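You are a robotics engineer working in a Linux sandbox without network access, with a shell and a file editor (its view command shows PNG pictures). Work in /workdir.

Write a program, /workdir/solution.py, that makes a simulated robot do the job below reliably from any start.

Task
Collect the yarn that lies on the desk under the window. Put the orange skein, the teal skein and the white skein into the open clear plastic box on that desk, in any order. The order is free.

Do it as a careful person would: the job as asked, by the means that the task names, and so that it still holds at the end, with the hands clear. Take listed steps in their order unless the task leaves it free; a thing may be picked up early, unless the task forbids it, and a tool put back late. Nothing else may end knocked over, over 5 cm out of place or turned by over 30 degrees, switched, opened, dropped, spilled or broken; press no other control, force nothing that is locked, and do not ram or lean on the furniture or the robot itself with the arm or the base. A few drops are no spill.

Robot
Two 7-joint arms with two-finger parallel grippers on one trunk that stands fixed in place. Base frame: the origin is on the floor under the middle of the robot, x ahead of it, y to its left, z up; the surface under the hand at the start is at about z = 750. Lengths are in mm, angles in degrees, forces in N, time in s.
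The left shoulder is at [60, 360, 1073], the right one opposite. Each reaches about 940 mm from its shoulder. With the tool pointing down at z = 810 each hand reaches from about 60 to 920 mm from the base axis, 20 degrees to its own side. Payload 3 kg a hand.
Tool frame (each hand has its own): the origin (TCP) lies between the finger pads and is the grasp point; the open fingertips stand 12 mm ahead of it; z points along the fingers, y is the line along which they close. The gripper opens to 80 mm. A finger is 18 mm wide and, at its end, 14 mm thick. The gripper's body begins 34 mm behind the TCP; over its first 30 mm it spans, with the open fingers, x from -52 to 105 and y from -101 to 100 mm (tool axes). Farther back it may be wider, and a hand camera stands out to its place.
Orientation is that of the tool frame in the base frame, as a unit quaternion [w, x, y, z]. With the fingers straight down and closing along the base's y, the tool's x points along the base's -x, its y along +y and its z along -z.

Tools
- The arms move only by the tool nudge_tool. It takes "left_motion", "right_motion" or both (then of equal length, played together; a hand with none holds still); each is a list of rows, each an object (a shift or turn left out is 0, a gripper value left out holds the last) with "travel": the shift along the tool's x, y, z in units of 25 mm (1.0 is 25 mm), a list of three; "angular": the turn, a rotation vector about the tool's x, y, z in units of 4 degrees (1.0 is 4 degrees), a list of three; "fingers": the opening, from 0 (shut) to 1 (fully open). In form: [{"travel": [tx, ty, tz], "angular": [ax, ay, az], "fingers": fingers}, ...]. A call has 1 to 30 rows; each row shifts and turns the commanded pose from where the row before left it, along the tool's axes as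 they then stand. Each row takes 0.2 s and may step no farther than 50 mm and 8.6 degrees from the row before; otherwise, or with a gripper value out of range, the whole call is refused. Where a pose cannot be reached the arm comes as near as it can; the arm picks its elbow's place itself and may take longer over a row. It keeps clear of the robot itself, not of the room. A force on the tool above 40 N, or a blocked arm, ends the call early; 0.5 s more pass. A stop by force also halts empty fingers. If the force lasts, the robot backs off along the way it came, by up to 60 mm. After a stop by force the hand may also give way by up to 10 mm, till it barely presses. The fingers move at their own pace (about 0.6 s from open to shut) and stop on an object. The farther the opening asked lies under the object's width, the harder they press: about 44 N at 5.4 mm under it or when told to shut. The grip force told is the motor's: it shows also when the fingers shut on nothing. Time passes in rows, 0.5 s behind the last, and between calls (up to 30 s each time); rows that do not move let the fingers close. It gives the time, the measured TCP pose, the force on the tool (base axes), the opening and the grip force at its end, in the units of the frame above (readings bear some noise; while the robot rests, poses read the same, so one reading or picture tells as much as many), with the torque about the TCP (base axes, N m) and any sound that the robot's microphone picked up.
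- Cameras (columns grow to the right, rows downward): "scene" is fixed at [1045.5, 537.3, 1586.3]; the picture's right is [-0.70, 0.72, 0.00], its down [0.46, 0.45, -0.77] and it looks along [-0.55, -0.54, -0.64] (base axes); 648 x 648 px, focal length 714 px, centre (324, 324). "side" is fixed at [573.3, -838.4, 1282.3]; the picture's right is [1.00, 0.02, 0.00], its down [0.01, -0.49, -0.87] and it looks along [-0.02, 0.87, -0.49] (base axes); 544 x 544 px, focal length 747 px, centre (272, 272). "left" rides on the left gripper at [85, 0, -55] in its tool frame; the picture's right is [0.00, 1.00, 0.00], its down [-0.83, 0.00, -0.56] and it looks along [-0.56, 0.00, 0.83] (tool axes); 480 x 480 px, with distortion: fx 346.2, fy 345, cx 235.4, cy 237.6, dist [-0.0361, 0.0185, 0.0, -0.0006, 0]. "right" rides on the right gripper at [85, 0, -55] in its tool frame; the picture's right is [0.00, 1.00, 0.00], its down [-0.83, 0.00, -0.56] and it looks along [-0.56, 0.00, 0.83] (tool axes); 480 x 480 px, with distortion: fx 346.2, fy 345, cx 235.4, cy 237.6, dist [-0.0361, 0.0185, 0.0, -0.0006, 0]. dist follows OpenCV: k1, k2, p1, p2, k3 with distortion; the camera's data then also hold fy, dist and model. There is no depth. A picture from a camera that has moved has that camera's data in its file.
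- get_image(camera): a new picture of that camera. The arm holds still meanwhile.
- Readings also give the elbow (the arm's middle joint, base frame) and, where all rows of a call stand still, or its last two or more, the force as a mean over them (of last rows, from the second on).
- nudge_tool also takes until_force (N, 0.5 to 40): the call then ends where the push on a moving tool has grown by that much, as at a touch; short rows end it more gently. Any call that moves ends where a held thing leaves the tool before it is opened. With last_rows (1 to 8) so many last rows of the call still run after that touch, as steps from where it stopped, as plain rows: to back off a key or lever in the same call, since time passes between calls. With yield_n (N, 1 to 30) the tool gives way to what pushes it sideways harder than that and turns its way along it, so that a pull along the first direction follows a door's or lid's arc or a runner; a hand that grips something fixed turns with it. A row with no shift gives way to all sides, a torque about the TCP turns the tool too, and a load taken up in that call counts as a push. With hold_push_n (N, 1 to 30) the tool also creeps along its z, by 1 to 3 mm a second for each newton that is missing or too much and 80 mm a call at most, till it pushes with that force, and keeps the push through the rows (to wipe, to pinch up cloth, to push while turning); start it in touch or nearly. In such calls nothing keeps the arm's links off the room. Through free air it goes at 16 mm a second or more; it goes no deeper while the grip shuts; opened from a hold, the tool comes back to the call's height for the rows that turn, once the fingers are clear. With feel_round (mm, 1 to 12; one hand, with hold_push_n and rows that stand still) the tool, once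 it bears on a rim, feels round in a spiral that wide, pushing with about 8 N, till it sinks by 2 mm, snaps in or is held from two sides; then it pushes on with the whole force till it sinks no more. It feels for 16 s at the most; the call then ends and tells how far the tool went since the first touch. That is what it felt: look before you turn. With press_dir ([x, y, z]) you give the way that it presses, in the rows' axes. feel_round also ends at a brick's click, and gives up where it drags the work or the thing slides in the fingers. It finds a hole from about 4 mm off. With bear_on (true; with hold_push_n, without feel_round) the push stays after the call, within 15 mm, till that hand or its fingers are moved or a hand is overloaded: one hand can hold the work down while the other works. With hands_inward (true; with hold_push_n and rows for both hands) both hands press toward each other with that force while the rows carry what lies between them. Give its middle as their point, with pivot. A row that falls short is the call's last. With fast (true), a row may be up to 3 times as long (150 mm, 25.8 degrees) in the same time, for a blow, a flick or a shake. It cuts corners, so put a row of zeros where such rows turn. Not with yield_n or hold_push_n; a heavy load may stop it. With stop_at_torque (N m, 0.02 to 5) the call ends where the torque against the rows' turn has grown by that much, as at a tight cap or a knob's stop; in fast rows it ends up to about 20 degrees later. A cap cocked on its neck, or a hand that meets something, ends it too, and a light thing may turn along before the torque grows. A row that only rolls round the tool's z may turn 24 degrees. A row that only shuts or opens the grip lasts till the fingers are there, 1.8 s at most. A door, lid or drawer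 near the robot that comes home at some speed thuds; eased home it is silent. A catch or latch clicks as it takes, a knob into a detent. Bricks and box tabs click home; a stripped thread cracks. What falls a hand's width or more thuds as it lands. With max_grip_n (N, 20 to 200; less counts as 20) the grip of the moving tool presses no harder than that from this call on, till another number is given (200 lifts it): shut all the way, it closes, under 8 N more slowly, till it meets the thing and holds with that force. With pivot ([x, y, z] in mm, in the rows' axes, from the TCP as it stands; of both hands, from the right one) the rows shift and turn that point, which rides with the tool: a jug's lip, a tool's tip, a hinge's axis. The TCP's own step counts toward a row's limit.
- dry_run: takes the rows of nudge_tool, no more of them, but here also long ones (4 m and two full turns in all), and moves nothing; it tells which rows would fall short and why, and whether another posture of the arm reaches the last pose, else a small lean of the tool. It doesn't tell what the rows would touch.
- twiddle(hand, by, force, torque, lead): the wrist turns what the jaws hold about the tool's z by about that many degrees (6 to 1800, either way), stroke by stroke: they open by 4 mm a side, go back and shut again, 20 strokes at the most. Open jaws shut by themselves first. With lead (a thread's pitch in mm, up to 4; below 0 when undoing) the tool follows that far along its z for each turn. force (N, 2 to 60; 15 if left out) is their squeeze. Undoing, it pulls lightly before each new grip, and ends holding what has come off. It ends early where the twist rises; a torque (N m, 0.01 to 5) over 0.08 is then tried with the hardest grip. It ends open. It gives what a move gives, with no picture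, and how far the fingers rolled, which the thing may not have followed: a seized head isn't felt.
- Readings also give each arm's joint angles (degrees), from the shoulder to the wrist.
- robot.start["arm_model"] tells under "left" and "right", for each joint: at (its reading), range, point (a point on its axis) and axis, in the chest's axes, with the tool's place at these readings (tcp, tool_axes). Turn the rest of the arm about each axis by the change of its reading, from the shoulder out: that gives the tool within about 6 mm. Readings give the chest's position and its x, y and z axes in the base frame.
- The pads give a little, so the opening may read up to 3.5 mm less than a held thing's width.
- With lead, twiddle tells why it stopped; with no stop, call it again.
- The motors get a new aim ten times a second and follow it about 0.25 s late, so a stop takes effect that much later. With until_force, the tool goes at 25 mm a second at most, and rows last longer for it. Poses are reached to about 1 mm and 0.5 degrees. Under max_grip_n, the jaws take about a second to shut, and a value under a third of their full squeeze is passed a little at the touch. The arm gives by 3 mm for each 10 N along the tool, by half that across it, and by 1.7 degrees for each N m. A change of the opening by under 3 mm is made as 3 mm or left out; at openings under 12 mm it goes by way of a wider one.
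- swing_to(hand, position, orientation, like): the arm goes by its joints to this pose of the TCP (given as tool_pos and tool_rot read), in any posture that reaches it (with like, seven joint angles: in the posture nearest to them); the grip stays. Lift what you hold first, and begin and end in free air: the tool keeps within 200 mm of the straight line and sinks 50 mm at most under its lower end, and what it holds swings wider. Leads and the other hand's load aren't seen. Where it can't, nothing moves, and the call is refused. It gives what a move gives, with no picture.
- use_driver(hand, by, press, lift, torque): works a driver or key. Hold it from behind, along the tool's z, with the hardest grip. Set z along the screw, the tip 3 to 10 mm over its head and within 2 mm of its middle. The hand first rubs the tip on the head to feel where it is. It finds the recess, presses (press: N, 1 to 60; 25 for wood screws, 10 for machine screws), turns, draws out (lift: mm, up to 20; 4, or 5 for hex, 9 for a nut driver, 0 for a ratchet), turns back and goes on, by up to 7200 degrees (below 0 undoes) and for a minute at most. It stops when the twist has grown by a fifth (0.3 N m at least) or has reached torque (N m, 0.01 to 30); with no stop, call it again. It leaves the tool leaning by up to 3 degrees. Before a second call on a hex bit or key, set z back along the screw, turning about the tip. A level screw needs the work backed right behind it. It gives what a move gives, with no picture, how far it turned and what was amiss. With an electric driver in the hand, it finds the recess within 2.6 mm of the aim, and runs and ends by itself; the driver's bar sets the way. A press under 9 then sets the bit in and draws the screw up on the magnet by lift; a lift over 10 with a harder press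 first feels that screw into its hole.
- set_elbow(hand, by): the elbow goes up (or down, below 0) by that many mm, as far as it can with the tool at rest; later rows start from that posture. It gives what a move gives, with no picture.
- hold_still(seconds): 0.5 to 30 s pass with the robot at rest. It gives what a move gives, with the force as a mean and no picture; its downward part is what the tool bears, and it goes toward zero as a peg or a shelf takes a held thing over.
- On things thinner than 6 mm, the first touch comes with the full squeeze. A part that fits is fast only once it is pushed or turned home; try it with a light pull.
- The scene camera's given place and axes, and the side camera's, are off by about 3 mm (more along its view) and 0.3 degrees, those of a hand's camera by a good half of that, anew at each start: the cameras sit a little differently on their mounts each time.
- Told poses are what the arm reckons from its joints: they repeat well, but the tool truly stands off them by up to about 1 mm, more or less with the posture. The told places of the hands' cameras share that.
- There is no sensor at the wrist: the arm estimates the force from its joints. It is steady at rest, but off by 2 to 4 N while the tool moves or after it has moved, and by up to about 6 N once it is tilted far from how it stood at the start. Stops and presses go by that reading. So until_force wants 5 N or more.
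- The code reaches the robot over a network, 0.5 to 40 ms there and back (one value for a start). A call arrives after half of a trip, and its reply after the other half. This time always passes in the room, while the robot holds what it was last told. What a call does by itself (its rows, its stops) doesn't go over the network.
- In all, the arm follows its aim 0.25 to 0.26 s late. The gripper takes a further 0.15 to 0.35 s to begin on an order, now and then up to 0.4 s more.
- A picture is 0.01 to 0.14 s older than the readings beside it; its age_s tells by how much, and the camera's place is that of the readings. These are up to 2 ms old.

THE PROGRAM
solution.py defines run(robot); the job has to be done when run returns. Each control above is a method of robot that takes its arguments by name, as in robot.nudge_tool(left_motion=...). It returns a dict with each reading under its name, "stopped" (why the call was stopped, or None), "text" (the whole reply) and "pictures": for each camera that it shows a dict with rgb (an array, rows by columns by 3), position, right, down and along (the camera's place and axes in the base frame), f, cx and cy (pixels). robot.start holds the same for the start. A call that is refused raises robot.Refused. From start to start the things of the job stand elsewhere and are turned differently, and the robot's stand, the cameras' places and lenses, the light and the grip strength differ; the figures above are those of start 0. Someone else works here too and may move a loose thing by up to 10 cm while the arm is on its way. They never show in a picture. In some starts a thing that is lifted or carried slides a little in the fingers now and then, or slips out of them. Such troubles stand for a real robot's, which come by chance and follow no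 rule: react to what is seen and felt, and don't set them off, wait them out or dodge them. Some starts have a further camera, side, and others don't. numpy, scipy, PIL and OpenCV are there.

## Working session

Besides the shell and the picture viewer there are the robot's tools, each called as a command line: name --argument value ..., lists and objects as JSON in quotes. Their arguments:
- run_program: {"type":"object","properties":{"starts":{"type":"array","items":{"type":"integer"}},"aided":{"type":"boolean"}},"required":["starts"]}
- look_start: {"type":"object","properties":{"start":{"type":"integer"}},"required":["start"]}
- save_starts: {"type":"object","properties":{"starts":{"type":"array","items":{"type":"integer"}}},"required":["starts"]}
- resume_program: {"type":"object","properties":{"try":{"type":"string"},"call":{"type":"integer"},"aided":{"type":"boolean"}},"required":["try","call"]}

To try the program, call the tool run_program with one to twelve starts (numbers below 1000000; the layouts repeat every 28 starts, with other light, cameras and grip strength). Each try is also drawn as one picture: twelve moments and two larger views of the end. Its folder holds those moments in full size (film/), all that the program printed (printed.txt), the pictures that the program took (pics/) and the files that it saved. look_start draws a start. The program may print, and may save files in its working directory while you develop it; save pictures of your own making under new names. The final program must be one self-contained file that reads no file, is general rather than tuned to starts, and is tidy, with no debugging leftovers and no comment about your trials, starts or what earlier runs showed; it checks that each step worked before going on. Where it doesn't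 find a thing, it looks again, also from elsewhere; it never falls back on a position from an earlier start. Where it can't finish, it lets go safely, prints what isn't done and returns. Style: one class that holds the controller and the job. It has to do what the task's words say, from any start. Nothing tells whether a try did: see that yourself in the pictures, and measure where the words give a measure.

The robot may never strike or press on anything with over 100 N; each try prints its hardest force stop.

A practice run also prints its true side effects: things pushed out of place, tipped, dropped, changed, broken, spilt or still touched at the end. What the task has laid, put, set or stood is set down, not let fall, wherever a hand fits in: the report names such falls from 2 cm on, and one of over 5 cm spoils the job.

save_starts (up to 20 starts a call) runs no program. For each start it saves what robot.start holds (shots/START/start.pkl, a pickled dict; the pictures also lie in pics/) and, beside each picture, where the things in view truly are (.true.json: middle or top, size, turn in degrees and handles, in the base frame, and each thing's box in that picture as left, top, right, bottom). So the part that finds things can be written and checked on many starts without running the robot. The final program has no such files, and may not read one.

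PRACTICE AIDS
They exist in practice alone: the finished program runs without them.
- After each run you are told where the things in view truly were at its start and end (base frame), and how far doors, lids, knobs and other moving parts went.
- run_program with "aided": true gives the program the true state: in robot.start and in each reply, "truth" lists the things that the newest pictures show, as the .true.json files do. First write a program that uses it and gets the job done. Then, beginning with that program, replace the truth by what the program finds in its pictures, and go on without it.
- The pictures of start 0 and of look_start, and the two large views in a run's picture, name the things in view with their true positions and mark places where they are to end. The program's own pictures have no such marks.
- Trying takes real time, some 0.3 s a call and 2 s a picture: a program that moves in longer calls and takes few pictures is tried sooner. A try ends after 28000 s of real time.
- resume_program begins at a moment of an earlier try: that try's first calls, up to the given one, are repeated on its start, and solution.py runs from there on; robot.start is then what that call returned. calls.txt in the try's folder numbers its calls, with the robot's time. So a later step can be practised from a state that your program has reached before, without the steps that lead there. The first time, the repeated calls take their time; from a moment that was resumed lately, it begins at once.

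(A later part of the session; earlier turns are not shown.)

run_program --starts '[133,134,135,136,137,138,139,112,129,141]'

```text
start 133: the program ran to its end; ended at 569 s after 270 calls; force stops 0; side effects: yarn skein was dropped, not set down; yarn skein was let fall 19 cm into its place; picture: runs/029_start133/film.png
truly, at the start (base frame, mm): yarn skein middle [680.0, -217.0, 787.0], turned 3.0 degrees; yarn box middle [629.0, 304.0, 830.0], turned 7.0 degrees; yarn skein middle [618.0, 27.0, 787.0], turned -134.0 degrees; yarn skein middle [700.0, -110.0, 787.0], turned 0.0 degrees; webcam shutter middle [913.0, 77.0, 1173.0], slid to 0.0 (shut 0.0, open 22.0)
truly, at the end (base frame, mm): yarn skein middle [644.0, 306.0, 791.0], turned 7.0 degrees; yarn box middle [629.0, 304.0, 830.0], turned 7.0 degrees; yarn skein middle [632.0, 411.0, 791.0], turned -174.0 degrees; yarn skein middle [659.0, 202.0, 791.0], turned 7.0 degrees
truly, parts that move: webcam shutter slides from 0 (shut) to 22 (open) mm: 0 at the start, 0 to 0 on the way, 0 at the end; sale computer power button slides from 0 (shut) to 2 (open) mm: -0 at the start, -0 to -0 on the way, -0 at the end; calculator plus key slides from 0 (shut) to 2 (open) mm: -0 at the start, -0 to -0 on the way, -0 at the end; calculator minus key slides from 0 (shut) to 2 (open) mm: -0 at the start, -0 to -0 on the way, -0 at the end; calculator times key slides from 0 (shut) to 2 (open) mm: -0 at the start, -0 to -0 on the way, -0 at the end; calculator equals key slides from 0 (shut) to 2 (open) mm: -0 at the start, -0 to -0 on the way, -0 at the end; calculator three key slides from 0 (shut) to 2 (open) mm: -0 at the start, -0 to -0 on the way, -0 at the end; calculator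 slash key slides from 0 (shut) to 2 (open) mm: -0 at the start, -0 to -0 on the way, -0 at the end
Setback: the skein slipped from the left hand
Setback: the white skein is not where it was
Setback: the skein slipped from the left hand
All yarn is in the box.

start 134: the program ran to its end; ended at 417 s after 191 calls; force stops 0; side effects: none; picture: runs/029_start134/film.png
truly, at the start (base frame, mm): yarn skein middle [679.0, -195.0, 787.0], turned -7.0 degrees; yarn box middle [635.0, 350.0, 830.0], turned -179.0 degrees; yarn skein middle [625.0, 91.0, 787.0], turned -135.0 degrees; yarn skein middle [665.0, -65.0, 787.0], turned 0.0 degrees; memo pad middle [762.0, -427.0, 818.0], turned -95.0 degrees
truly, at the end (base frame, mm): yarn skein middle [650.0, 351.0, 791.0], turned 2.0 degrees; yarn box middle [635.0, 348.0, 830.0], turned -179.0 degrees; yarn skein middle [603.0, 251.0, 791.0], turned 172.0 degrees; yarn skein middle [650.0, 454.0, 791.0], turned 1.0 degrees
truly, parts that move: webcam shutter slides from 0 (shut) to 22 (open) mm: 0 at the start, 0 to 0 on the way, 0 at the end; sale computer power button slides from 0 (shut) to 2 (open) mm: -0 at the start, -0 to -0 on the way, -0 at the end; calculator plus key slides from 0 (shut) to 2 (open) mm: -0 at the start, -0 to -0 on the way, -0 at the end; calculator minus key slides from 0 (shut) to 2 (open) mm: -0 at the start, -0 to -0 on the way, -0 at the end; calculator times key slides from 0 (shut) to 2 (open) mm: -0 at the start, -0 to -0 on the way, -0 at the end; calculator three key slides from 0 (shut) to 2 (open) mm: -0 at the start, -0 to -0 on the way, -0 at the end; calculator two key slides from 0 (shut) to 2 (open) mm: -0 at the start, -0 to -0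 on the way, -0 at the end; calculator six key slides from 0 (shut) to 2 (open) mm: -0 at the start, -0 to -0 on the way, -0 at the end
All yarn is in the box.

start 135: the program ran to its end; ended at 362 s after 159 calls; force stops 0; side effects: none; picture: runs/029_start135/film.png
truly, at the start (base frame, mm): yarn skein middle [640.0, -205.0, 787.0], turned -180.0 degrees; yarn box middle [637.0, 433.0, 830.0], turned 175.0 degrees; yarn skein middle [603.0, 127.0, 787.0], turned -172.0 degrees; yarn skein middle [652.0, -47.0, 787.0], turned -24.0 degrees; webcam shutter middle [913.0, 128.0, 1173.0], slid to 0.0 (shut 0.0, open 22.0)
truly, at the end (base frame, mm): yarn skein middle [624.0, 437.0, 791.0], turned -6.0 degrees; yarn box middle [637.0, 433.0, 830.0], turned 175.0 degrees; yarn skein middle [664.0, 538.0, 791.0], turned 174.0 degrees; yarn skein middle [643.0, 328.0, 791.0], turned -6.0 degrees
truly, parts that move: webcam shutter slides from 0 (shut) to 22 (open) mm: 0 at the start, 0 to 0 on the way, 0 at the end; sale computer power button slides from 0 (shut) to 2 (open) mm: -0 at the start, -0 to -0 on the way, -0 at the end; calculator plus key slides from 0 (shut) to 2 (open) mm: -0 at the start, -0 to -0 on the way, -0 at the end; calculator minus key slides from 0 (shut) to 2 (open) mm: -0 at the start, -0 to -0 on the way, -0 at the end; calculator equals key slides from 0 (shut) to 2 (open) mm: -0 at the start, -0 to -0 on the way, -0 at the end; calculator times key slides from 0 (shut) to 2 (open) mm: -0 at the start, -0 to -0 on the way, -0 at the end; calculator three key slides from 0 (shut) to 2 (open) mm: -0 at the start, -0 to -0 on the way, -0 at the end; calculator slash key slides from 0 (shut) to 2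 (open) mm: -0 at the start, -0 to -0 on the way, -0 at the end
All yarn is in the box.

start 136: the program ran to its end; ended at 404 s after 184 calls; force stops 0; side effects: none; picture: runs/029_start136/film.png
truly, at the start (base frame, mm): yarn skein middle [655.0, -219.0, 787.0], turned 176.0 degrees; yarn box middle [670.0, 340.0, 830.0], turned 0.0 degrees; yarn skein middle [701.0, 78.0, 787.0], turned 20.0 degrees; yarn skein middle [594.0, -70.0, 787.0], turned 13.0 degrees; webcam shutter middle [913.0, 127.0, 1173.0], slid to 0.0 (shut 0.0, open 22.0)
truly, at the end (base frame, mm): yarn skein middle [687.0, 339.0, 791.0], turned 180.0 degrees; yarn box middle [670.0, 340.0, 830.0], turned 0.0 degrees; yarn skein middle [657.0, 236.0, 791.0], turned 178.0 degrees; yarn skein middle [689.0, 445.0, 791.0], turned -1.0 degrees
truly, parts that move: webcam shutter slides from 0 (shut) to 22 (open) mm: 0 at the start, 0 to 0 on the way, 0 at the end; sale computer power button slides from 0 (shut) to 2 (open) mm: -0 at the start, -0 to -0 on the way, -0 at the end; calculator plus key slides from 0 (shut) to 2 (open) mm: -0 at the start, -0 to -0 on the way, -0 at the end; calculator equals key slides from 0 (shut) to 2 (open) mm: -0 at the start, -0 to -0 on the way, -0 at the end; calculator zero key slides from 0 (shut) to 2 (open) mm: -0 at the start, -0 to -0 on the way, -0 at the end; calculator clear key slides from 0 (shut) to 2 (open) mm: -0 at the start, -0 to -0 on the way, -0 at the end; calculator minus key slides from 0 (shut) to 2 (open) mm: -0 at the start, -0 to -0 on the way, -0 at the end; calculator three key slides from 0 (shut) to 2 (open) mm: -0 at the start, -0 to -0 on the way, -0 at the end
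All yarn is in the box.

start 137: the program ran to its end; ended at 530 s after 245 calls; force stops 0; side effects: none; picture: runs/029_start137/film.png
truly, at the start (base frame, mm): yarn skein middle [740.0, -317.0, 787.0], turned 175.0 degrees; yarn box middle [634.0, 288.0, 830.0], turned 1.0 degrees; yarn skein middle [600.0, -23.0, 787.0], turned -96.0 degrees; yarn skein middle [711.0, -125.0, 787.0], turned 84.0 degrees; webcam shutter middle [913.0, 27.0, 1173.0], slid to 0.0 (shut 0.0, open 22.0)
truly, at the end (base frame, mm): yarn skein middle [649.0, 291.0, 791.0], turned -179.0 degrees; yarn box middle [634.0, 288.0, 830.0], turned 1.0 degrees; yarn skein middle [649.0, 395.0, 791.0], turned 1.0 degrees; yarn skein middle [651.0, 184.0, 791.0], turned 1.0 degrees
truly, parts that move: webcam shutter slides from 0 (shut) to 22 (open) mm: 0 at the start, 0 to 0 on the way, 0 at the end; sale computer power button slides from 0 (shut) to 2 (open) mm: -0 at the start, -0 to -0 on the way, -0 at the end; calculator plus key slides from 0 (shut) to 2 (open) mm: -0 at the start, -0 to -0 on the way, -0 at the end; calculator minus key slides from 0 (shut) to 2 (open) mm: -0 at the start, -0 to -0 on the way, -0 at the end; calculator times key slides from 0 (shut) to 2 (open) mm: -0 at the start, -0 to -0 on the way, -0 at the end; calculator equals key slides from 0 (shut) to 2 (open) mm: -0 at the start, -0 to -0 on the way, -0 at the end; calculator three key slides from 0 (shut) to 2 (open) mm: -0 at the start, -0 to -0 on the way, -0 at the end; calculator slash key slides from 0 (shut) to 2 (open) mm: -0 at the start, -0 to -0 on the way, -0 at the end
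Setback: the orange skein is not where it was
All yarn is in the box.

start 138: the program ran to its end; ended at 344 s after 157 calls; force stops 0; side effects: none; picture: runs/029_start138/film.png
truly, at the start (base frame, mm): yarn skein middle [664.0, -188.0, 787.0], turned 177.0 degrees; yarn box middle [658.0, 322.0, 830.0], turned 177.0 degrees; yarn skein middle [626.0, 43.0, 787.0], turned 171.0 degrees; yarn skein middle [700.0, -60.0, 787.0], turned 0.0 degrees; memo pad middle [762.0, -427.0, 818.0], turned -95.0 degrees; tablet case middle [761.0, -429.0, 810.0], turned -97.0 degrees; sale computer power button middle [875.0, -89.0, 839.0], slid to -0.0 (shut 0.0, open 2.0)
truly, at the end (base frame, mm): yarn skein middle [645.0, 323.0, 791.0], turned -3.0 degrees; yarn box middle [658.0, 322.0, 830.0], turned 177.0 degrees; yarn skein middle [680.0, 426.0, 791.0], turned 177.0 degrees; yarn skein middle [672.0, 218.0, 791.0], turned -2.0 degrees
truly, parts that move: sale computer power button slides from 0 (shut) to 2 (open) mm: -0 at the start, -0 to -0 on the way, -0 at the end; calculator plus key slides from 0 (shut) to 2 (open) mm: -0 at the start, -0 to -0 on the way, -0 at the end; calculator minus key slides from 0 (shut) to 2 (open) mm: -0 at the start, -0 to -0 on the way, -0 at the end; calculator times key slides from 0 (shut) to 2 (open) mm: -0 at the start, -0 to -0 on the way, -0 at the end; calculator equals key slides from 0 (shut) to 2 (open) mm: -0 at the start, -0 to -0 on the way, -0 at the end; calculator slash key slides from 0 (shut) to 2 (open) mm: -0 at the start, -0 to -0 on the way, -0 at the end; calculator three key slides from 0 (shut) to 2 (open) mm: -0 at the start, -0 to -0 on the way, -0 at the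 end; calculator six key slides from 0 (shut) to 2 (open) mm: -0 at the start, -0 to -0 on the way, -0 at the end
All yarn is in the box.

start 139: the program ran to its end; ended at 416 s after 190 calls; force stops 0; side effects: none; picture: runs/029_start139/film.png
truly, at the start (base frame, mm): yarn skein middle [680.0, -255.0, 787.0], turned 1.0 degrees; yarn box middle [670.0, 290.0, 830.0], turned 0.0 degrees; yarn skein middle [659.0, 35.0, 787.0], turned -69.0 degrees; yarn skein middle [710.0, -131.0, 787.0], turned 17.0 degrees
truly, at the end (base frame, mm): yarn skein middle [686.0, 291.0, 791.0], turned 0.0 degrees; yarn box middle [670.0, 290.0, 830.0], turned 0.0 degrees; yarn skein middle [660.0, 397.0, 791.0], turned 1.0 degrees; yarn skein middle [659.0, 185.0, 791.0], turned 177.0 degrees
truly, parts that move: webcam shutter slides from 0 (shut) to 22 (open) mm: 0 at the start, 0 to 0 on the way, 0 at the end; sale computer power button slides from 0 (shut) to 2 (open) mm: -0 at the start, -0 to -0 on the way, -0 at the end; calculator plus key slides from 0 (shut) to 2 (open) mm: -0 at the start, -0 to -0 on the way, -0 at the end; calculator minus key slides from 0 (shut) to 2 (open) mm: -0 at the start, -0 to -0 on the way, -0 at the end; calculator times key slides from 0 (shut) to 2 (open) mm: -0 at the start, -0 to -0 on the way, -0 at the end; calculator slash key slides from 0 (shut) to 2 (open) mm: -0 at the start, -0 to -0 on the way, -0 at the end; calculator equals key slides from 0 (shut) to 2 (open) mm: -0 at the start, -0 to -0 on the way, -0 at the end; calculator three key slides from 0 (shut) to 2 (open) mm: -0 at the start, -0 to -0 on the way, -0 at the end
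All yarn is in the box.

start 112: the program ran to its end; ended at 623 s after 289 calls; force stops 0; side effects: none; picture: runs/029_start112/film.png
truly, at the start (base frame, mm): yarn skein middle [643.0, -322.0, 787.0], turned -180.0 degrees; yarn box middle [634.0, 250.0, 830.0], turned -176.0 degrees; yarn skein middle [755.0, -29.0, 787.0], turned -85.0 degrees; yarn skein middle [594.0, -169.0, 787.0], turned 68.0 degrees; webcam shutter middle [913.0, 28.0, 1173.0], slid to 0.0 (shut 0.0, open 22.0); memo pad middle [763.0, -527.0, 818.0], turned -95.0 degrees; tablet case middle [761.0, -528.0, 810.0], turned -97.0 degrees; pocket folder middle [762.0, -534.0, 797.0], turned -96.0 degrees; sale computer middle [964.0, 16.0, 967.0], turned -103.0 degrees; day planner middle [767.0, -528.0, 781.0], turned -99.0 degrees; pocket folder middle [765.0, -533.0, 768.0], turned -98.0 degrees; order book middle [765.0, -532.0, 757.0], turned -96.0 degrees
truly, at the end (base frame, mm): yarn skein middle [651.0, 250.0, 791.0], turned -176.0 degrees; yarn box middle [634.0, 250.0, 830.0], turned -176.0 degrees; yarn skein middle [658.0, 146.0, 791.0], turned -176.0 degrees; yarn skein middle [645.0, 356.0, 791.0], turned -177.0 degrees
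truly, parts that move: webcam shutter slides from 0 (shut) to 22 (open) mm: 0 at the start, 0 to 0 on the way, 0 at the end; sale computer power button slides from 0 (shut) to 2 (open) mm: -0 at the start, -0 to -0 on the way, -0 at the end; calculator minus key slides from 0 (shut) to 2 (open) mm: -0 at the start, -0 to -0 on the way, -0 at the end; calculator times key slides from 0 (shut) to 2 (open) mm: -0 at the start, -0 to -0 on the way, -0 at the end; calculator six key slides from 0 (shut) to 2 (open) mm: -0 at the start, -0 to -0 on the way, -0 at the end; calculator five key slides from 0 (shut) to 2 (open) mm: -0 at the start, -0 to -0 on the way, -0 at the end; calculator slash key slides from 0 (shut) to 2 (open) mm: -0 at the start, -0 to -0 on the way, -0 at the end; calculator nine key slides from 0 (shut) to 2 (open) mm: -0 at the start, -0 to -0 on the way, -0 at the end
Setback: the orange skein is not where it was
All yarn is in the box.

start 129: the program ran to its end; ended at 516 s after 240 calls; force stops 0; side effects: none; picture: runs/029_start129/film.png
truly, at the start (base frame, mm): yarn skein middle [700.0, -250.0, 787.0], turned 0.0 degrees; yarn box middle [670.0, 290.0, 830.0], turned 0.0 degrees; yarn skein middle [634.0, 33.0, 787.0], turned -154.0 degrees; yarn skein middle [677.0, -116.0, 787.0], turned -18.0 degrees
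truly, at the end (base frame, mm): yarn skein middle [687.0, 292.0, 791.0], turned 0.0 degrees; yarn box middle [670.0, 290.0, 830.0], turned 0.0 degrees; yarn skein middle [658.0, 186.0, 791.0], turned -1.0 degrees; yarn skein middle [688.0, 397.0, 791.0], turned 0.0 degrees
truly, parts that move: sale computer power button slides from 0 (shut) to 2 (open) mm: -0 at the start, -0 to -0 on the way, -0 at the end; calculator plus key slides from 0 (shut) to 2 (open) mm: -0 at the start, -0 to -0 on the way, -0 at the end; calculator minus key slides from 0 (shut) to 2 (open) mm: -0 at the start, -0 to -0 on the way, -0 at the end; calculator times key slides from 0 (shut) to 2 (open) mm: -0 at the start, -0 to -0 on the way, -0 at the end; calculator equals key slides from 0 (shut) to 2 (open) mm: -0 at the start, -0 to -0 on the way, -0 at the end; calculator zero key slides from 0 (shut) to 2 (open) mm: -0 at the start, -0 to -0 on the way, -0 at the end; calculator clear key slides from 0 (shut) to 2 (open) mm: -0 at the start, -0 to -0 on the way, -0 at the end; calculator three key slides from 0 (shut) to 2 (open) mm: -0 at the start, -0 to -0 on the way, -0 at the end
Setback: the teal skein is not where it was
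Setback: the skein slipped from the left hand
All yarn is in the box.

start 141: the program ran to its end; ended at 99 s after 84 calls; force stops 0; side effects: none; picture: runs/029_start141/film.png
truly, at the start (base frame, mm): yarn skein middle [591.0, -209.0, 787.0], turned 177.0 degrees; yarn box middle [642.0, 297.0, 830.0], turned 168.0 degrees; yarn skein middle [708.0, 43.0, 787.0], turned 31.0 degrees; yarn skein middle [632.0, -107.0, 787.0], turned 170.0 degrees
truly, at the end (base frame, mm): yarn skein middle [619.0, -272.0, 787.0], turned 176.0 degrees; yarn box middle [642.0, 297.0, 830.0], turned 168.0 degrees; yarn skein middle [708.0, 43.0, 787.0], turned 31.0 degrees; yarn skein middle [632.0, -107.0, 787.0], turned 170.0 degrees
truly, parts that move: sale computer power button slides from 0 (shut) to 2 (open) mm: -0 at the start, -0 to -0 on the way, -0 at the end
Setback: the white skein is not where it was
Setback: the right hand falls short of its aim
Setback: the right hand falls short of its aim
Setback: the right hand falls short of its aim
Setback: the right hand falls short of its aim
Setback: the right hand falls short of its aim
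Setback: the right hand falls short of its aim
Setback: the right hand falls short of its aim
Setback: the right hand falls short of its aim
Setback: the right hand falls short of its aim
Setback: the right hand falls short of its aim
Setback: the right hand falls short of its aim
Not seen in the box: orange, teal, white.
```

```bash
cd /workdir && ls && wc -l src/*.py && cat mk.sh && ls runs | tail -15
```

```text
ana0.py
br.py
data.py
ev.py
eva.py
evb.py
explib.py
fitprof.py
geo.py
lg.py
m.png
mk.sh
mock.py
mock2.py
mock3.py
mont.py
mp.py
ov.py
pf.py
pics
prof.py
proto.py
runs
sd.py
shots
show.py
sl.py
solution.py
src
src_v1
src_v2
start0
summ.py
t1.py
t2.py
t3.py
t4.py
t5.py
v
vis.py
   65 src/debug.py
   25 src/exp.py
   12 src/extra.py
  122 src/geom.py
  260 src/head.py
  529 src/job.py
  284 src/vision.py
   19 src/vtruth.py
 1316 total
#!/bin/sh
cd /workdir
if [ "$1" = final ]; then cat src/head.py src/vision.py src/job.py > solution.py; else cat src/head.py src/vision.py src/job.py src/debug.py > solution.py; fi
python -c "import solution" && wc -l solution.py
027_start8
028_start23
028_start26
028_start36
028_start8
029_start112
029_start129
029_start133
029_start134
029_start135
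029_start136
029_start137
029_start138
029_start139
029_start141
```

```bash
cd /workdir && cat src/head.py && cat src/job.py | sed -n 1,330p
```

```text
"""Puts the orange, teal and white skeins into the clear box, guided by the hand cameras.

The left hand reaches the box; the right hand passes it what lies too far away. A skein with no
room for the hand beside it is first pushed clear. The desk is looked at anew after every step.
"""
import itertools
from collections import namedtuple
from functools import partial

import cv2
import numpy as np
from scipy import ndimage
from scipy.spatial.transform import Rotation

# Lengths are in mm, angles in degrees, forces in N; places are in the base frame.
DESK_Z = 750.0
SKEIN_SIZE = (160.0, 72.0, 75.0)
BOX_SIZE = (248.0, 298.0, 160.0)
BOX_WALL = 4.0
RIM_LIP = 8.0               # by which the rim stands out from the walls
RIM_Z = DESK_Z + BOX_SIZE[2]
SCREEN_WIDTH = 516.0
SCREEN_Z = (830.0, 1190.0)
BINDERS_TOP = 820.0
COLOURS = ("orange", "teal", "white")

# What the cameras see of them: a ribbed spindle in a paper band, and a pale line along the rim.
SKEIN_PROFILE = ((0, 26, 40, 50, 60, 70, 78, 86), (42, 42, 39.5, 36.5, 31, 23, 15, 5))
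SKEIN_SECTIONS = ((1.0, 0.95), (0.91, 1.0))     # width and height, lying flat or rolled over
BAND_HALF = 25.0
RIB_TWIST = 1.0             # degrees round the axis for each mm along it
RIM_LINE = (5.6, -3.0)      # outward from the walls and upward from the rim
FINGER_DEPTH = 100.0        # from a hand camera to the pads
SKEIN_MERIT = 0.36          # the least merit that counts as found
BOX_MERIT = 0.6

OPEN, SHUT = 80.0, 0.0
GRIP_DEPTH = 31.0           # of the TCP under the top of a skein, to take it
PUSH_DEPTH = 22.0           # to push it over the desk
TUCK_DEPTH = 27.0           # to push it along in the box
MAX_SAG = 45.0              # a skein that has slid in the fingers touches down so much sooner
TOUCH_FORCE = 7.0
PUSH_FORCE = 18.0
DRAG_FORCE = 6.0            # with which the fingertips bear on a skein to drag it
HOOK_LEAN = 35.0
STROKE_LENGTHS = (30, 50, 70, 90, 110, 130, 26, 22, 18, 14, 10)     # in the order tried
TRAVEL_Z = 1000.0           # of the TCP, for an empty hand
CARRY_Z = 1065.0            # even a skein that has slid and hangs askew clears the rim
CLOSE_LOOK = 85.0           # height of the last look over the pose of the grip
WRIST_REACH = 710.0         # from the shoulder, with the elbow still bent
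MARGIN = 6.0                # the least room that is planned between the hand and a thing
UP = np.array([0.0, 0.0, 1.0])

# An upright block: its middle, the heading of its length, its size.
Block = namedtuple("Block", "x y z yaw length width height")
# A pose of the TCP: yaw 0 has the camera toward the robot; lean tips the hand away from it.
Pose = namedtuple("Pose", "x y z yaw lean", defaults=(0.0, 0.0))
# The hand takes the skein's yaw, with the TCP `past` its middle as seen from the camera.
Grasp = namedtuple("Grasp", "hand colour skein past lean")
# The fingers go down shut at `start`, spread to `opening` and push on to `end`.
Push = namedtuple("Push", "hand colour start end opening")
# A picture, smoothed; how pale it is; its structure tensor, sharp and averaged; its scale; the
# cross-section that skeins are taken to have.
View = namedtuple("View", "picture rgb pale edges grain pixels_per_mm section",
                  defaults=SKEIN_SECTIONS[:1])

# Where the hands wait, and where they look from: always, for the box, for a missing skein.
RESTS = {"left": Pose(460, 400, 1220), "right": Pose(440, -400, 1220)}
DESK_POSTS = (("right", Pose(470, -270, 1220)), ("left", Pose(480, 90, 1220)))
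BOX_POSTS = (Pose(480, 310, 1240), Pose(480, 460, 1240), Pose(480, 150, 1240), Pose(600, 350, 1250))
SPARE_POSTS = (("left", Pose(600, 20, 1130)), ("right", Pose(600, -200, 1130)),
               ("left", Pose(660, 380, 1200, -90)), ("right", Pose(520, -480, 1200)),
               ("left", Pose(520, 520, 1200)), ("right", Pose(660, -260, 1200, 90)))


# ---------------------------------------------------------------------------- geometry

def heading(yaw):
    """Level unit vector at this yaw."""
    return np.array([np.cos(np.radians(yaw)), np.sin(np.radians(yaw)), 0.0])


def wrap(angle, period=360.0):
    return (angle + period / 2) % period - period / 2


def wound(yaw, hand):
    """This yaw, counted within the turn that the hand's wrist can make."""
    middle = -45.0 if hand == "left" else 45.0
    return middle + wrap(yaw - middle)


def place_of(thing):
    return np.array(thing[:3], float)


def apart(one, other):
    """Level distance between two things."""
    return np.hypot(one.x - other.x, one.y - other.y)


def shifted(thing, by):
    x, y, z = place_of(thing) + by
    return thing._replace(x=x, y=y, z=z)


def aligned(block, yaw):
    """The same block, with its yaw named as near to this one as it can be."""
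    return block._replace(yaw=yaw + wrap(block.yaw - yaw, 180))


def top_of(block):
    return block.z + block.height / 2


def axes_of(thing):
    """Columns: along, across and up."""
    return np.column_stack([heading(thing.yaw), heading(thing.yaw + 90), UP])


def local(points, thing):
    return (points - place_of(thing)) @ axes_of(thing)


def tool_axes(pose):
    turn = Rotation.from_euler("ZY", [pose.yaw, pose.lean], degrees=True)
    return turn.as_matrix() @ np.diag([-1.0, 1.0, -1.0])


def wrist_of(pose):
    return place_of(pose) - 210 * tool_axes(pose)[:, 2]


def between(start, end, count):
    """So many even steps from one pose to another."""
    return [Pose(*values) for values in np.linspace(start, end, count + 1)[1:]]


def surface(*spans, spacing=9.0):
    """Points on the faces of a cuboid given by its three (low, high) spans."""
    ticks = [np.linspace(a, b, int(np.ceil(abs(b - a) / spacing)) + 1) for a, b in spans]
    points = np.stack(np.meshgrid(*ticks), -1).reshape(-1, 3)
    return points[np.isclose(points[:, :, None], np.array(spans)).any(axis=(1, 2))]


HAND_BODY = np.vstack([
    surface((-30, 30), (-101, 101), (-108, -36)),
    surface((-52, -30), (-17, 17), (-83, -45)),                 # block on the back
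    surface((30, 80), (-6, 6), (-100, -72)),                    # camera stalk
    surface((76, 109), (-14, 14), (-86, -51)),                  # camera
    surface((-45, 45), (-93, 45), (-155, -110), spacing=20),    # flange
    surface((-52, 52), (-52, 52), (-270, -155), spacing=30),    # wrist
])
FINGER = np.vstack([surface((-9, 9), (0, 16), (-10, 12), spacing=4),
                    surface((-10, 10), (0, 24), (-36, -14), spacing=5)])


def hand_points(pose, opening):
    finger = FINGER + [0, opening / 2, 0]
    points = np.vstack([HAND_BODY, finger, finger * [1, -1, 1]])
    return points @ tool_axes(pose).T + place_of(pose)


def block_points(block):
    """Outline of a block, just over its foot."""
    half = np.array(block[4:6]) / 2
    ring = surface((-half[0], half[0]), (-half[1], half[1]), (0, 0))
    ring = ring[np.isclose(np.abs(ring[:, :2]), half).any(axis=1)]
    return ring @ axes_of(block).T + place_of(block) - (block.height / 2 - 12) * UP


def clearance(points, blocks):
    """Least distance from the points to the blocks, taken as solid down to the desk."""
    least = np.inf
    for block in blocks:
        out = local(points, block)
        out[:, :2] = np.abs(out[:, :2])
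        out -= np.array(block[4:]) / 2
        distance = np.linalg.norm(np.maximum(out, 0), axis=1) + np.minimum(out.max(axis=1), 0)
        least = min(least, distance.min())
    return least


def walls_of(box, lip):
    """The four walls, taken to be as thick all the way down as with this lip on the rim."""
    box = box._replace(length=box.length + 2 * lip, width=box.width + 2 * lip)
    along, across, thick = heading(box.yaw), heading(box.yaw + 90), BOX_WALL + lip
    return [wall for side in (-0.5, 0.5) for wall in (
        shifted(box, side * (box.length - thick) * along)._replace(length=thick),
        shifted(box, side * (box.width - thick) * across)._replace(width=thick))]


def lies_in(skein, box):
    along, across, _ = np.abs(local(place_of(skein), box))
    return along < box.length / 2 and across < box.width / 2 and skein.z < RIM_Z - 20


def is_piled(skein):
    return skein.z > DESK_Z + skein.height


def covers(upper, lower):
    return is_piled(upper) and not is_piled(lower) and apart(upper, lower) < 90


def all_but(skeins, colour):
    return [skein for other, skein in skeins.items() if other != colour]


def is_direct(grasp):
    """Whether a skein that is held so can go straight into the box."""
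    return grasp.hand == "left" and grasp.lean == 0


def grip_pose(grasp):
    skein = grasp.skein
    x, y, _ = place_of(skein) + grasp.past * heading(skein.yaw)
    return Pose(x, y, top_of(skein) - GRIP_DEPTH + abs(grasp.lean) / 2, skein.yaw, grasp.lean)


def post_over(box):
    """From here the left camera sees into the box with little glare."""
    return Pose(box.x - 70, box.y, RIM_Z + 250)


def squares_of(block):
    """Square parts of a block, from near its middle to its two ends."""
    along = (block.length - block.width) / 6 * heading(block.yaw)
    return [shifted(block, count * along)._replace(length=block.width)
            for count in (1, -1, 2, -2, 3, -3)]


def to_edge(block, ahead):
    """Distance from a block's middle to its side, in this direction."""
    return min(size / 2 / max(abs(ahead @ axis), 1e-6)
               for size, axis in zip(block[4:6], axes_of(block).T))


def stroke(hand, colour, skein, step, posture, aside, opening=SHUT):
    """The push that shifts a skein by this step.

    `posture` gives the hand's height and turn, `aside` its offset from the skein's middle.
    """
    ahead = step / np.linalg.norm(step)
    posture = posture._replace(yaw=wound(posture.yaw, hand))
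    face = (place_of(skein) * [1, 1, 0] - to_edge(skein, ahead) * ahead
            + aside * np.cross(UP, ahead))

    def touching(width):
        points = hand_points(posture, width)
        lead = (points[points[:, 2] <= top_of(skein) + 1] @ ahead).max()
        return shifted(posture, face - lead * ahead)

    gap = 3.0 if posture.lean else 7.0
    start = shifted(touching(SHUT), -gap * ahead)
    while not posture.lean and clearance(hand_points(start, SHUT), [skein]) < gap - 1:
        start = shifted(start, -ahead)
    return Push(hand, colour, start, shifted(touching(opening), step), opening)


# ---------------------------------------------------------------------------- the job

class YarnCollector:
    """Drives the arms and does the job. A step that goes amiss raises RuntimeError."""

    MAX_STEPS = 60
    MAX_RETAKES = 12            # steps spent on skeins that fell into the box
    PATIENCE = 12               # setbacks in a row

    def __init__(self, robot):
        self.robot = robot
        self.readings = start = robot.start
        chest = np.array(start["chest position"])
        self.shoulders = {hand: chest + start["arm_model"][hand]["point"][0] for hand in RESTS}
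        self.camera_offsets = {hand: camera_offset(start["pictures"][hand]) for hand in RESTS}
        self.box = None
        self.sightings = []     # other places where the fixed camera has shown the box
        self.skeins = {}        # by colour, as last seen
        self.fixtures = {}      # the screen and the binders
        self.front_x = None     # from here on the desk is known to bear a skein
        self.last_grasp = None
        self.lifted = set()     # colours of the skeins that were taken and not set down since
        self.retakes = 0
        self.blocked = []       # poses that the hand could not get down to
        self.tidied = []        # a colour for each time that a skein was moved within the box
        self.setbacks = 0

    # ---- the job

    def run(self):
        for _ in range(self.MAX_STEPS):
            try:
                self.free_hands()
                self.survey()
                self.retakes += bool(self.fallen())
                if len(self.skeins) == len(COLOURS) and not self.loose():
                    break
                self.next_step()
                self.setbacks = 0
            except (RuntimeError, self.robot.Refused) as trouble:
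                print("Setback:", trouble)
                self.setbacks += 1
                if self.setbacks == self.PATIENCE:
                    break
        try:
            self.free_hands()
            for hand in RESTS:
                self.rest(hand)
        except (RuntimeError, self.robot.Refused) as trouble:
            print("The hands are not clear:", trouble)
        missing = ", ".join(colour for colour in COLOURS if not self.is_stowed(colour))
        print(f"Not seen in the box: {missing}." if missing else "All yarn is in the box.")
        for colour in self.fallen():
            print(f"The {colour} skein fell into the box and could not be set down anew.")

    def is_stowed(self, colour):
        return colour in self.skeins and lies_in(self.skeins[colour], self.box)

    def fallen(self):
        """Colours of the skeins that slipped from the hand and landed in the box."""
        return [colour for colour in self.lifted if self.is_stowed(colour)]

    def loose(self):
        """Colours of the skeins to shift next. One that fell into the box is set down anew."""
        if self.fallen() and self.retakes <= self.MAX_RETAKES:
            return self.fallen()
        return [colour for colour in self.skeins if not self.is_stowed(colour)]

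    def next_step(self):
        """Makes room in the box, or else shifts a skein, or else pushes one clear."""
        if not self.loose():
            raise RuntimeError("a skein is not to be seen")
        if tuck := self.plan_tuck():
            self.tidied.append(tuck.colour)
            self.push(tuck)
        elif shift := self.plan_restow():
            self.tidied.append(shift[0].colour)
            self.shift(*shift)
        elif shift := self.plan_shift(self.skeins):
            self.shift(*shift)
        elif push := self.plan_freeing(self.pushes, 90):
            self.push(push)
        elif drag := (self.plan_freeing(self.drags, 30)
                      or self.plan_freeing(partial(self.drags, off_middle=True), 30)):
            self.drag(drag)
        else:
            self.blocked.clear()
            raise RuntimeError("found no way to take the skeins that are left")

    def shift(self, grasp, spot):
        """Takes a skein to a spot, lowers it till it is borne, and lets go."""
        hand = grasp.hand
        self.pick(grasp)
        goal = grip_pose(grasp._replace(skein=spot))
        self.travel(hand, goal)
        self.check_hold(hand)
        self.check_box()
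        self.lower(hand, shifted(goal, -10 * UP))
        if self.pose(hand).z > goal.z + MAX_SAG:
            raise RuntimeError(f"met something on the way down with the {grasp.colour} skein")
        self.let_go(grasp)
        self.rise(hand)

    def let_go(self, grasp):
        self.check_hold(grasp.hand)
        self.set_fingers(grasp.hand, OPEN)
        self.lifted.discard(grasp.colour)

    def pick(self, grasp):
        """Lifts a skein, aiming anew on the way down."""
        hand, colour = grasp.hand, grasp.colour
        self.approach(hand, grip_pose(grasp))
        grasp = self.aim(grasp)
        self.travel(hand, grip_pose(grasp))
        if self.lower(hand, shifted(grip_pose(grasp), CLOSE_LOOK * UP)) > 10:
            self.blocked.append(grip_pose(grasp))
            raise RuntimeError(f"met something over the {colour} skein")
        grasp = self.last_grasp = self.aim(grasp)
        for aside in (0, 3, -3):
            pose = shifted(grip_pose(grasp), aside * heading(grasp.skein.yaw + 90))
            self.move(hand, pose._replace(z=self.pose(hand).z))
            if self.lower(hand, pose) < 12:
                break
            self.move(hand, shifted(self.pose(hand), 15 * UP))
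        else:
            self.blocked.append(pose)
            raise RuntimeError(f"the fingers did not get down beside the {colour} skein")
        self.set_fingers(hand, SHUT)
        self.wait(1.5)
        self.check_hold(hand)
        self.lifted.add(colour)
        self.rise(hand)
        self.check_hold(hand)

    def push(self, push):
        hand, start = push.hand, push.start
        self.approach(hand, shifted(start, 0.7 * start.lean * heading(start.yaw)))
        self.set_fingers(hand, SHUT)
        self.check_box()
        if self.lower(hand, start) > 5:
            self.blocked.append(start)
            raise RuntimeError(f"the fingers did not get down behind the {push.colour} skein")
        self.set_fingers(hand, push.opening)
        if self.move(hand, push.end, PUSH_FORCE):
            self.blocked.append(start)
        back = place_of(start) - place_of(push.end)
        self.move(hand, shifted(self.pose(hand), 5 * back / np.linalg.norm(back)))
        self.rise(hand)

    def drag(self, drag):
        hand = drag.hand
        self.approach(hand, drag.start)
        self.set_fingers(hand, SHUT)
        self.check_box()
        if not 7 < self.lower(hand, shifted(drag.start, -20 * UP)) < 27:
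            raise RuntimeError(f"the fingers did not meet the top of the {drag.colour} skein")
        self.nudge(hand, self.rows_to(hand, drag.end, 4), hold_push_n=DRAG_FORCE,
                   press_dir=(-UP @ self.axes(hand)).tolist())
        self.rise(hand)

    def free_hands(self):
        """Lifts and opens both hands; a skein that is still held goes back where it lay."""
        self.wait(1.0)
        for hand in RESTS:
            if self.holds(hand) and self.last_grasp:
                pose = grip_pose(self.last_grasp)
                self.travel(hand, pose)
                self.lower(hand, shifted(pose, -10 * UP))
                self.let_go(self.last_grasp)
            self.rise(hand)
            self.set_fingers(hand, OPEN)

    # ---- looking

    def survey(self):
        """Finds the box and the skeins anew, from further places while a skein is missing."""
        pictures = [self.look_from(hand, post) for hand, post in DESK_POSTS]
        fixtures = {"screen": screen_in(pictures), "binders": binders_in(pictures[0])}
        self.fixtures.update({name: block for name, block in fixtures.items() if block})
        pictures.append(self.locate_box())
        found = [skein for picture in pictures for skein in skeins_in(picture, self.box)]
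        for hand, post in SPARE_POSTS:
            if len(best_skeins(found)) == len(COLOURS):
                break
            self.rest("right" if hand == "left" else "left")
            found += skeins_in(self.look_from(hand, post), self.box)
        seen = best_skeins(found)
        covered = {colour: skein for colour, skein in self.skeins.items()
                   if self.is_stowed(colour) and any(covers(top, skein) for top in seen.values())}
        self.skeins = covered | seen
        if self.front_x is None:
            self.front_x = min([self.box.x - 55] + [skein.x for skein in self.skeins.values()])

    def locate_box(self):
        """Finds the box, and gives a picture of it from above."""
        posts = ([post_over(self.box)] if self.box else []) + list(BOX_POSTS)
        for _ in range(len(posts) + 2):
            if not posts:
                break
            post = posts.pop(0)
            picture = self.look_from("left", post)
            merit, box = box_in(picture)
            if merit >= BOX_MERIT:
                self.box = box
                if apart(post, post_over(box)) < 35:
                    return picture
                posts.insert(0, post_over(box))
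        raise RuntimeError("the box is not to be seen")

    def check_box(self):
        """The fixed camera tells whether the box has been moved since the survey."""
        merit, box = box_in(self.robot.get_image(camera="scene")["pictures"]["scene"])
        known = [self.box] + self.sightings
        if merit >= BOX_MERIT and all(apart(box, other) > 20 for other in known):
            self.sightings.append(box)
            raise RuntimeError("the box is not where it was")

    def aim(self, grasp):
        """The grasp, moved to where the hand now sees its skein."""
        merit, colour, skein = fit_skein(view_of(self.look(grasp.hand)), grasp.skein[:4])
        if merit < SKEIN_MERIT or colour != grasp.colour or apart(skein, grasp.skein) > 15:
            raise RuntimeError(f"the {grasp.colour} skein is not where it was")
        return grasp._replace(skein=skein)

    def look_from(self, hand, post):
        """After a setback the place differs a little, so that a poor view is not repeated."""
        if self.setbacks:
            post = shifted(post, 20 * heading(137 * self.setbacks))
        self.travel(hand, post)
        return self.look(hand)

    def look(self, hand):
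        self.wait(0.5)
        picture = self.robot.get_image(camera=hand)["pictures"][hand]
        return dict(picture,
                    position=picture["position"] + self.camera_offsets[hand] * picture["right"])

    # ---- planning

    def overreach(self, hand, pose):
        """By how much the arm is too short for this pose."""
        finger = tool_axes(pose)[:, 2]
        arm = wrist_of(pose) - self.shoulders[hand]
        axial = arm @ finger
        return np.hypot(axial, np.linalg.norm(arm - axial * finger) - 88) - WRIST_REACH

    def in_reach(self, hand, pose, top=RIM_Z, spare=0.0):
        """Whether the hand gets to this pose, and straight up from there to the top."""
        x, y, _ = wrist_of(pose) - self.shoulders[hand]
        twist = pose.yaw - np.degrees(np.arctan2(y, x))
        return (-195 < (twist if hand == "left" else -twist) < 105
                and all(self.overreach(hand, pose._replace(z=z)) < -spare for z in (pose.z, top)))

    def is_blocked(self, pose):
        return any(apart(pose, other) < 8 and abs(pose.yaw - other.yaw) < 8
                   and pose.lean == other.lean for other in self.blocked)

    def room(self, points, skeins, give=0.0, lip=RIM_LIP):
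        """Clearance from box, fixtures and these skeins, which may `give` by sliding aside."""
        return min(clearance(points, walls_of(self.box, lip) + list(self.fixtures.values())),
                   clearance(points, skeins) + give)

    def grasps(self, colour, skeins, margin):
        """The ways to take the skein of this colour, each with a score."""
        skein = skeins[colour]
        for lean, hand, turn, past in itertools.product((0, -14, 14), RESTS, (0, 180),
                                                        (0, 20, -15, 40)):
            turned = skein._replace(yaw=wound(skein.yaw + turn, hand))
            grasp = Grasp(hand, colour, turned, past, lean)
            pose = grip_pose(grasp)
            camera_meets_skein = lean < 0 and past > 20
            if camera_meets_skein or self.is_blocked(pose) or not self.in_reach(hand, pose):
                continue
            room = self.room(hand_points(pose, OPEN), all_but(skeins, colour), give=10)
            if room >= margin:
                yield (min(room, 18) + 20 * is_direct(grasp) - abs(past) / 6 - abs(lean)
                       - abs(pose.yaw) / 40), grasp

    def plan_shift(self, skeins, margin=MARGIN):
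        """A grasp and a spot for its skein: in the box, or else in reach of the left hand."""
        options = [option for colour in self.loose()
                   for option in self.grasps(colour, skeins, margin)]
        spots = {}
        for _, grasp in sorted(options, reverse=True):
            others = all_but(skeins, grasp.colour)
            if is_direct(grasp):
                return grasp, self.spot_in_box(grasp, others)
            if grasp.colour not in spots:
                spots[grasp.colour] = sorted(self.handover_spots(grasp.skein, others), reverse=True)
            for _, spot in spots[grasp.colour]:
                pose = grip_pose(grasp._replace(skein=spot))
                if (self.in_reach(grasp.hand, pose)
                        and self.room(hand_points(pose, OPEN), others) >= 2 * MARGIN):
                    return grasp, spot
        return None

    def handover_spots(self, skein, others):
        """Free spots on the desk where the left hand could take this skein, each with a score."""
        for back, y, yaw in itertools.product(range(15, 130, 20), range(-220, 201, 10),
                                              range(-90, 91, 30)):
            spot = Block(self.front_x + back, y, DESK_Z + SKEIN_SIZE[2] / 2, yaw, *SKEIN_SIZE)
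            pose = grip_pose(Grasp("left", None, spot, 0, 0))
            if lies_in(spot, self.box) or not self.in_reach("left", pose, spare=8):
                continue
            room = self.room(block_points(spot), others)
            if room >= 2 * MARGIN:
                room = min(room, self.room(hand_points(pose, OPEN), others))
            if room >= 2 * MARGIN:
                yield (min(room, 40) - abs(yaw) / 20 - abs(back - 55) / 15
                       - apart(spot, skein) / 50), spot

    def spot_in_box(self, grasp, others):
        """A spot across the box with room for the hand: on its floor or else on another skein."""
        box = aligned(self.box, -40)
        stowed = [skein for skein in others if lies_in(skein, box)]
        middle = Block(box.x, box.y, DESK_Z + BOX_WALL + SKEIN_SIZE[2] / 2, box.yaw, *SKEIN_SIZE)
        middle = shifted(middle, (14 - 0.65 * grasp.past) * heading(box.yaw))
        spots = [shifted(middle, side * heading(box.yaw + 90)) for side in range(35, -36, -5)]
        spot = max(spots, key=lambda spot: clearance(block_points(spot), stowed))
        if clearance(block_points(spot), stowed) < MARGIN:
            spot = min(spots, key=lambda spot: min(apart(spot, other) for other in stowed))
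            spot = shifted(spot, spot.height * UP)
        return spot

    def in_the_way(self):
        """The skeins that take up the middle of the box's floor and are not given up yet."""
        return {colour: skein for colour, skein in self.skeins.items()
                if self.is_stowed(colour) and colour not in self.loose()
                and not is_piled(skein) and self.tidied.count(colour) < 4
                and np.abs(local(block_points(skein), self.box)[:, 1]).min() < 45}
```

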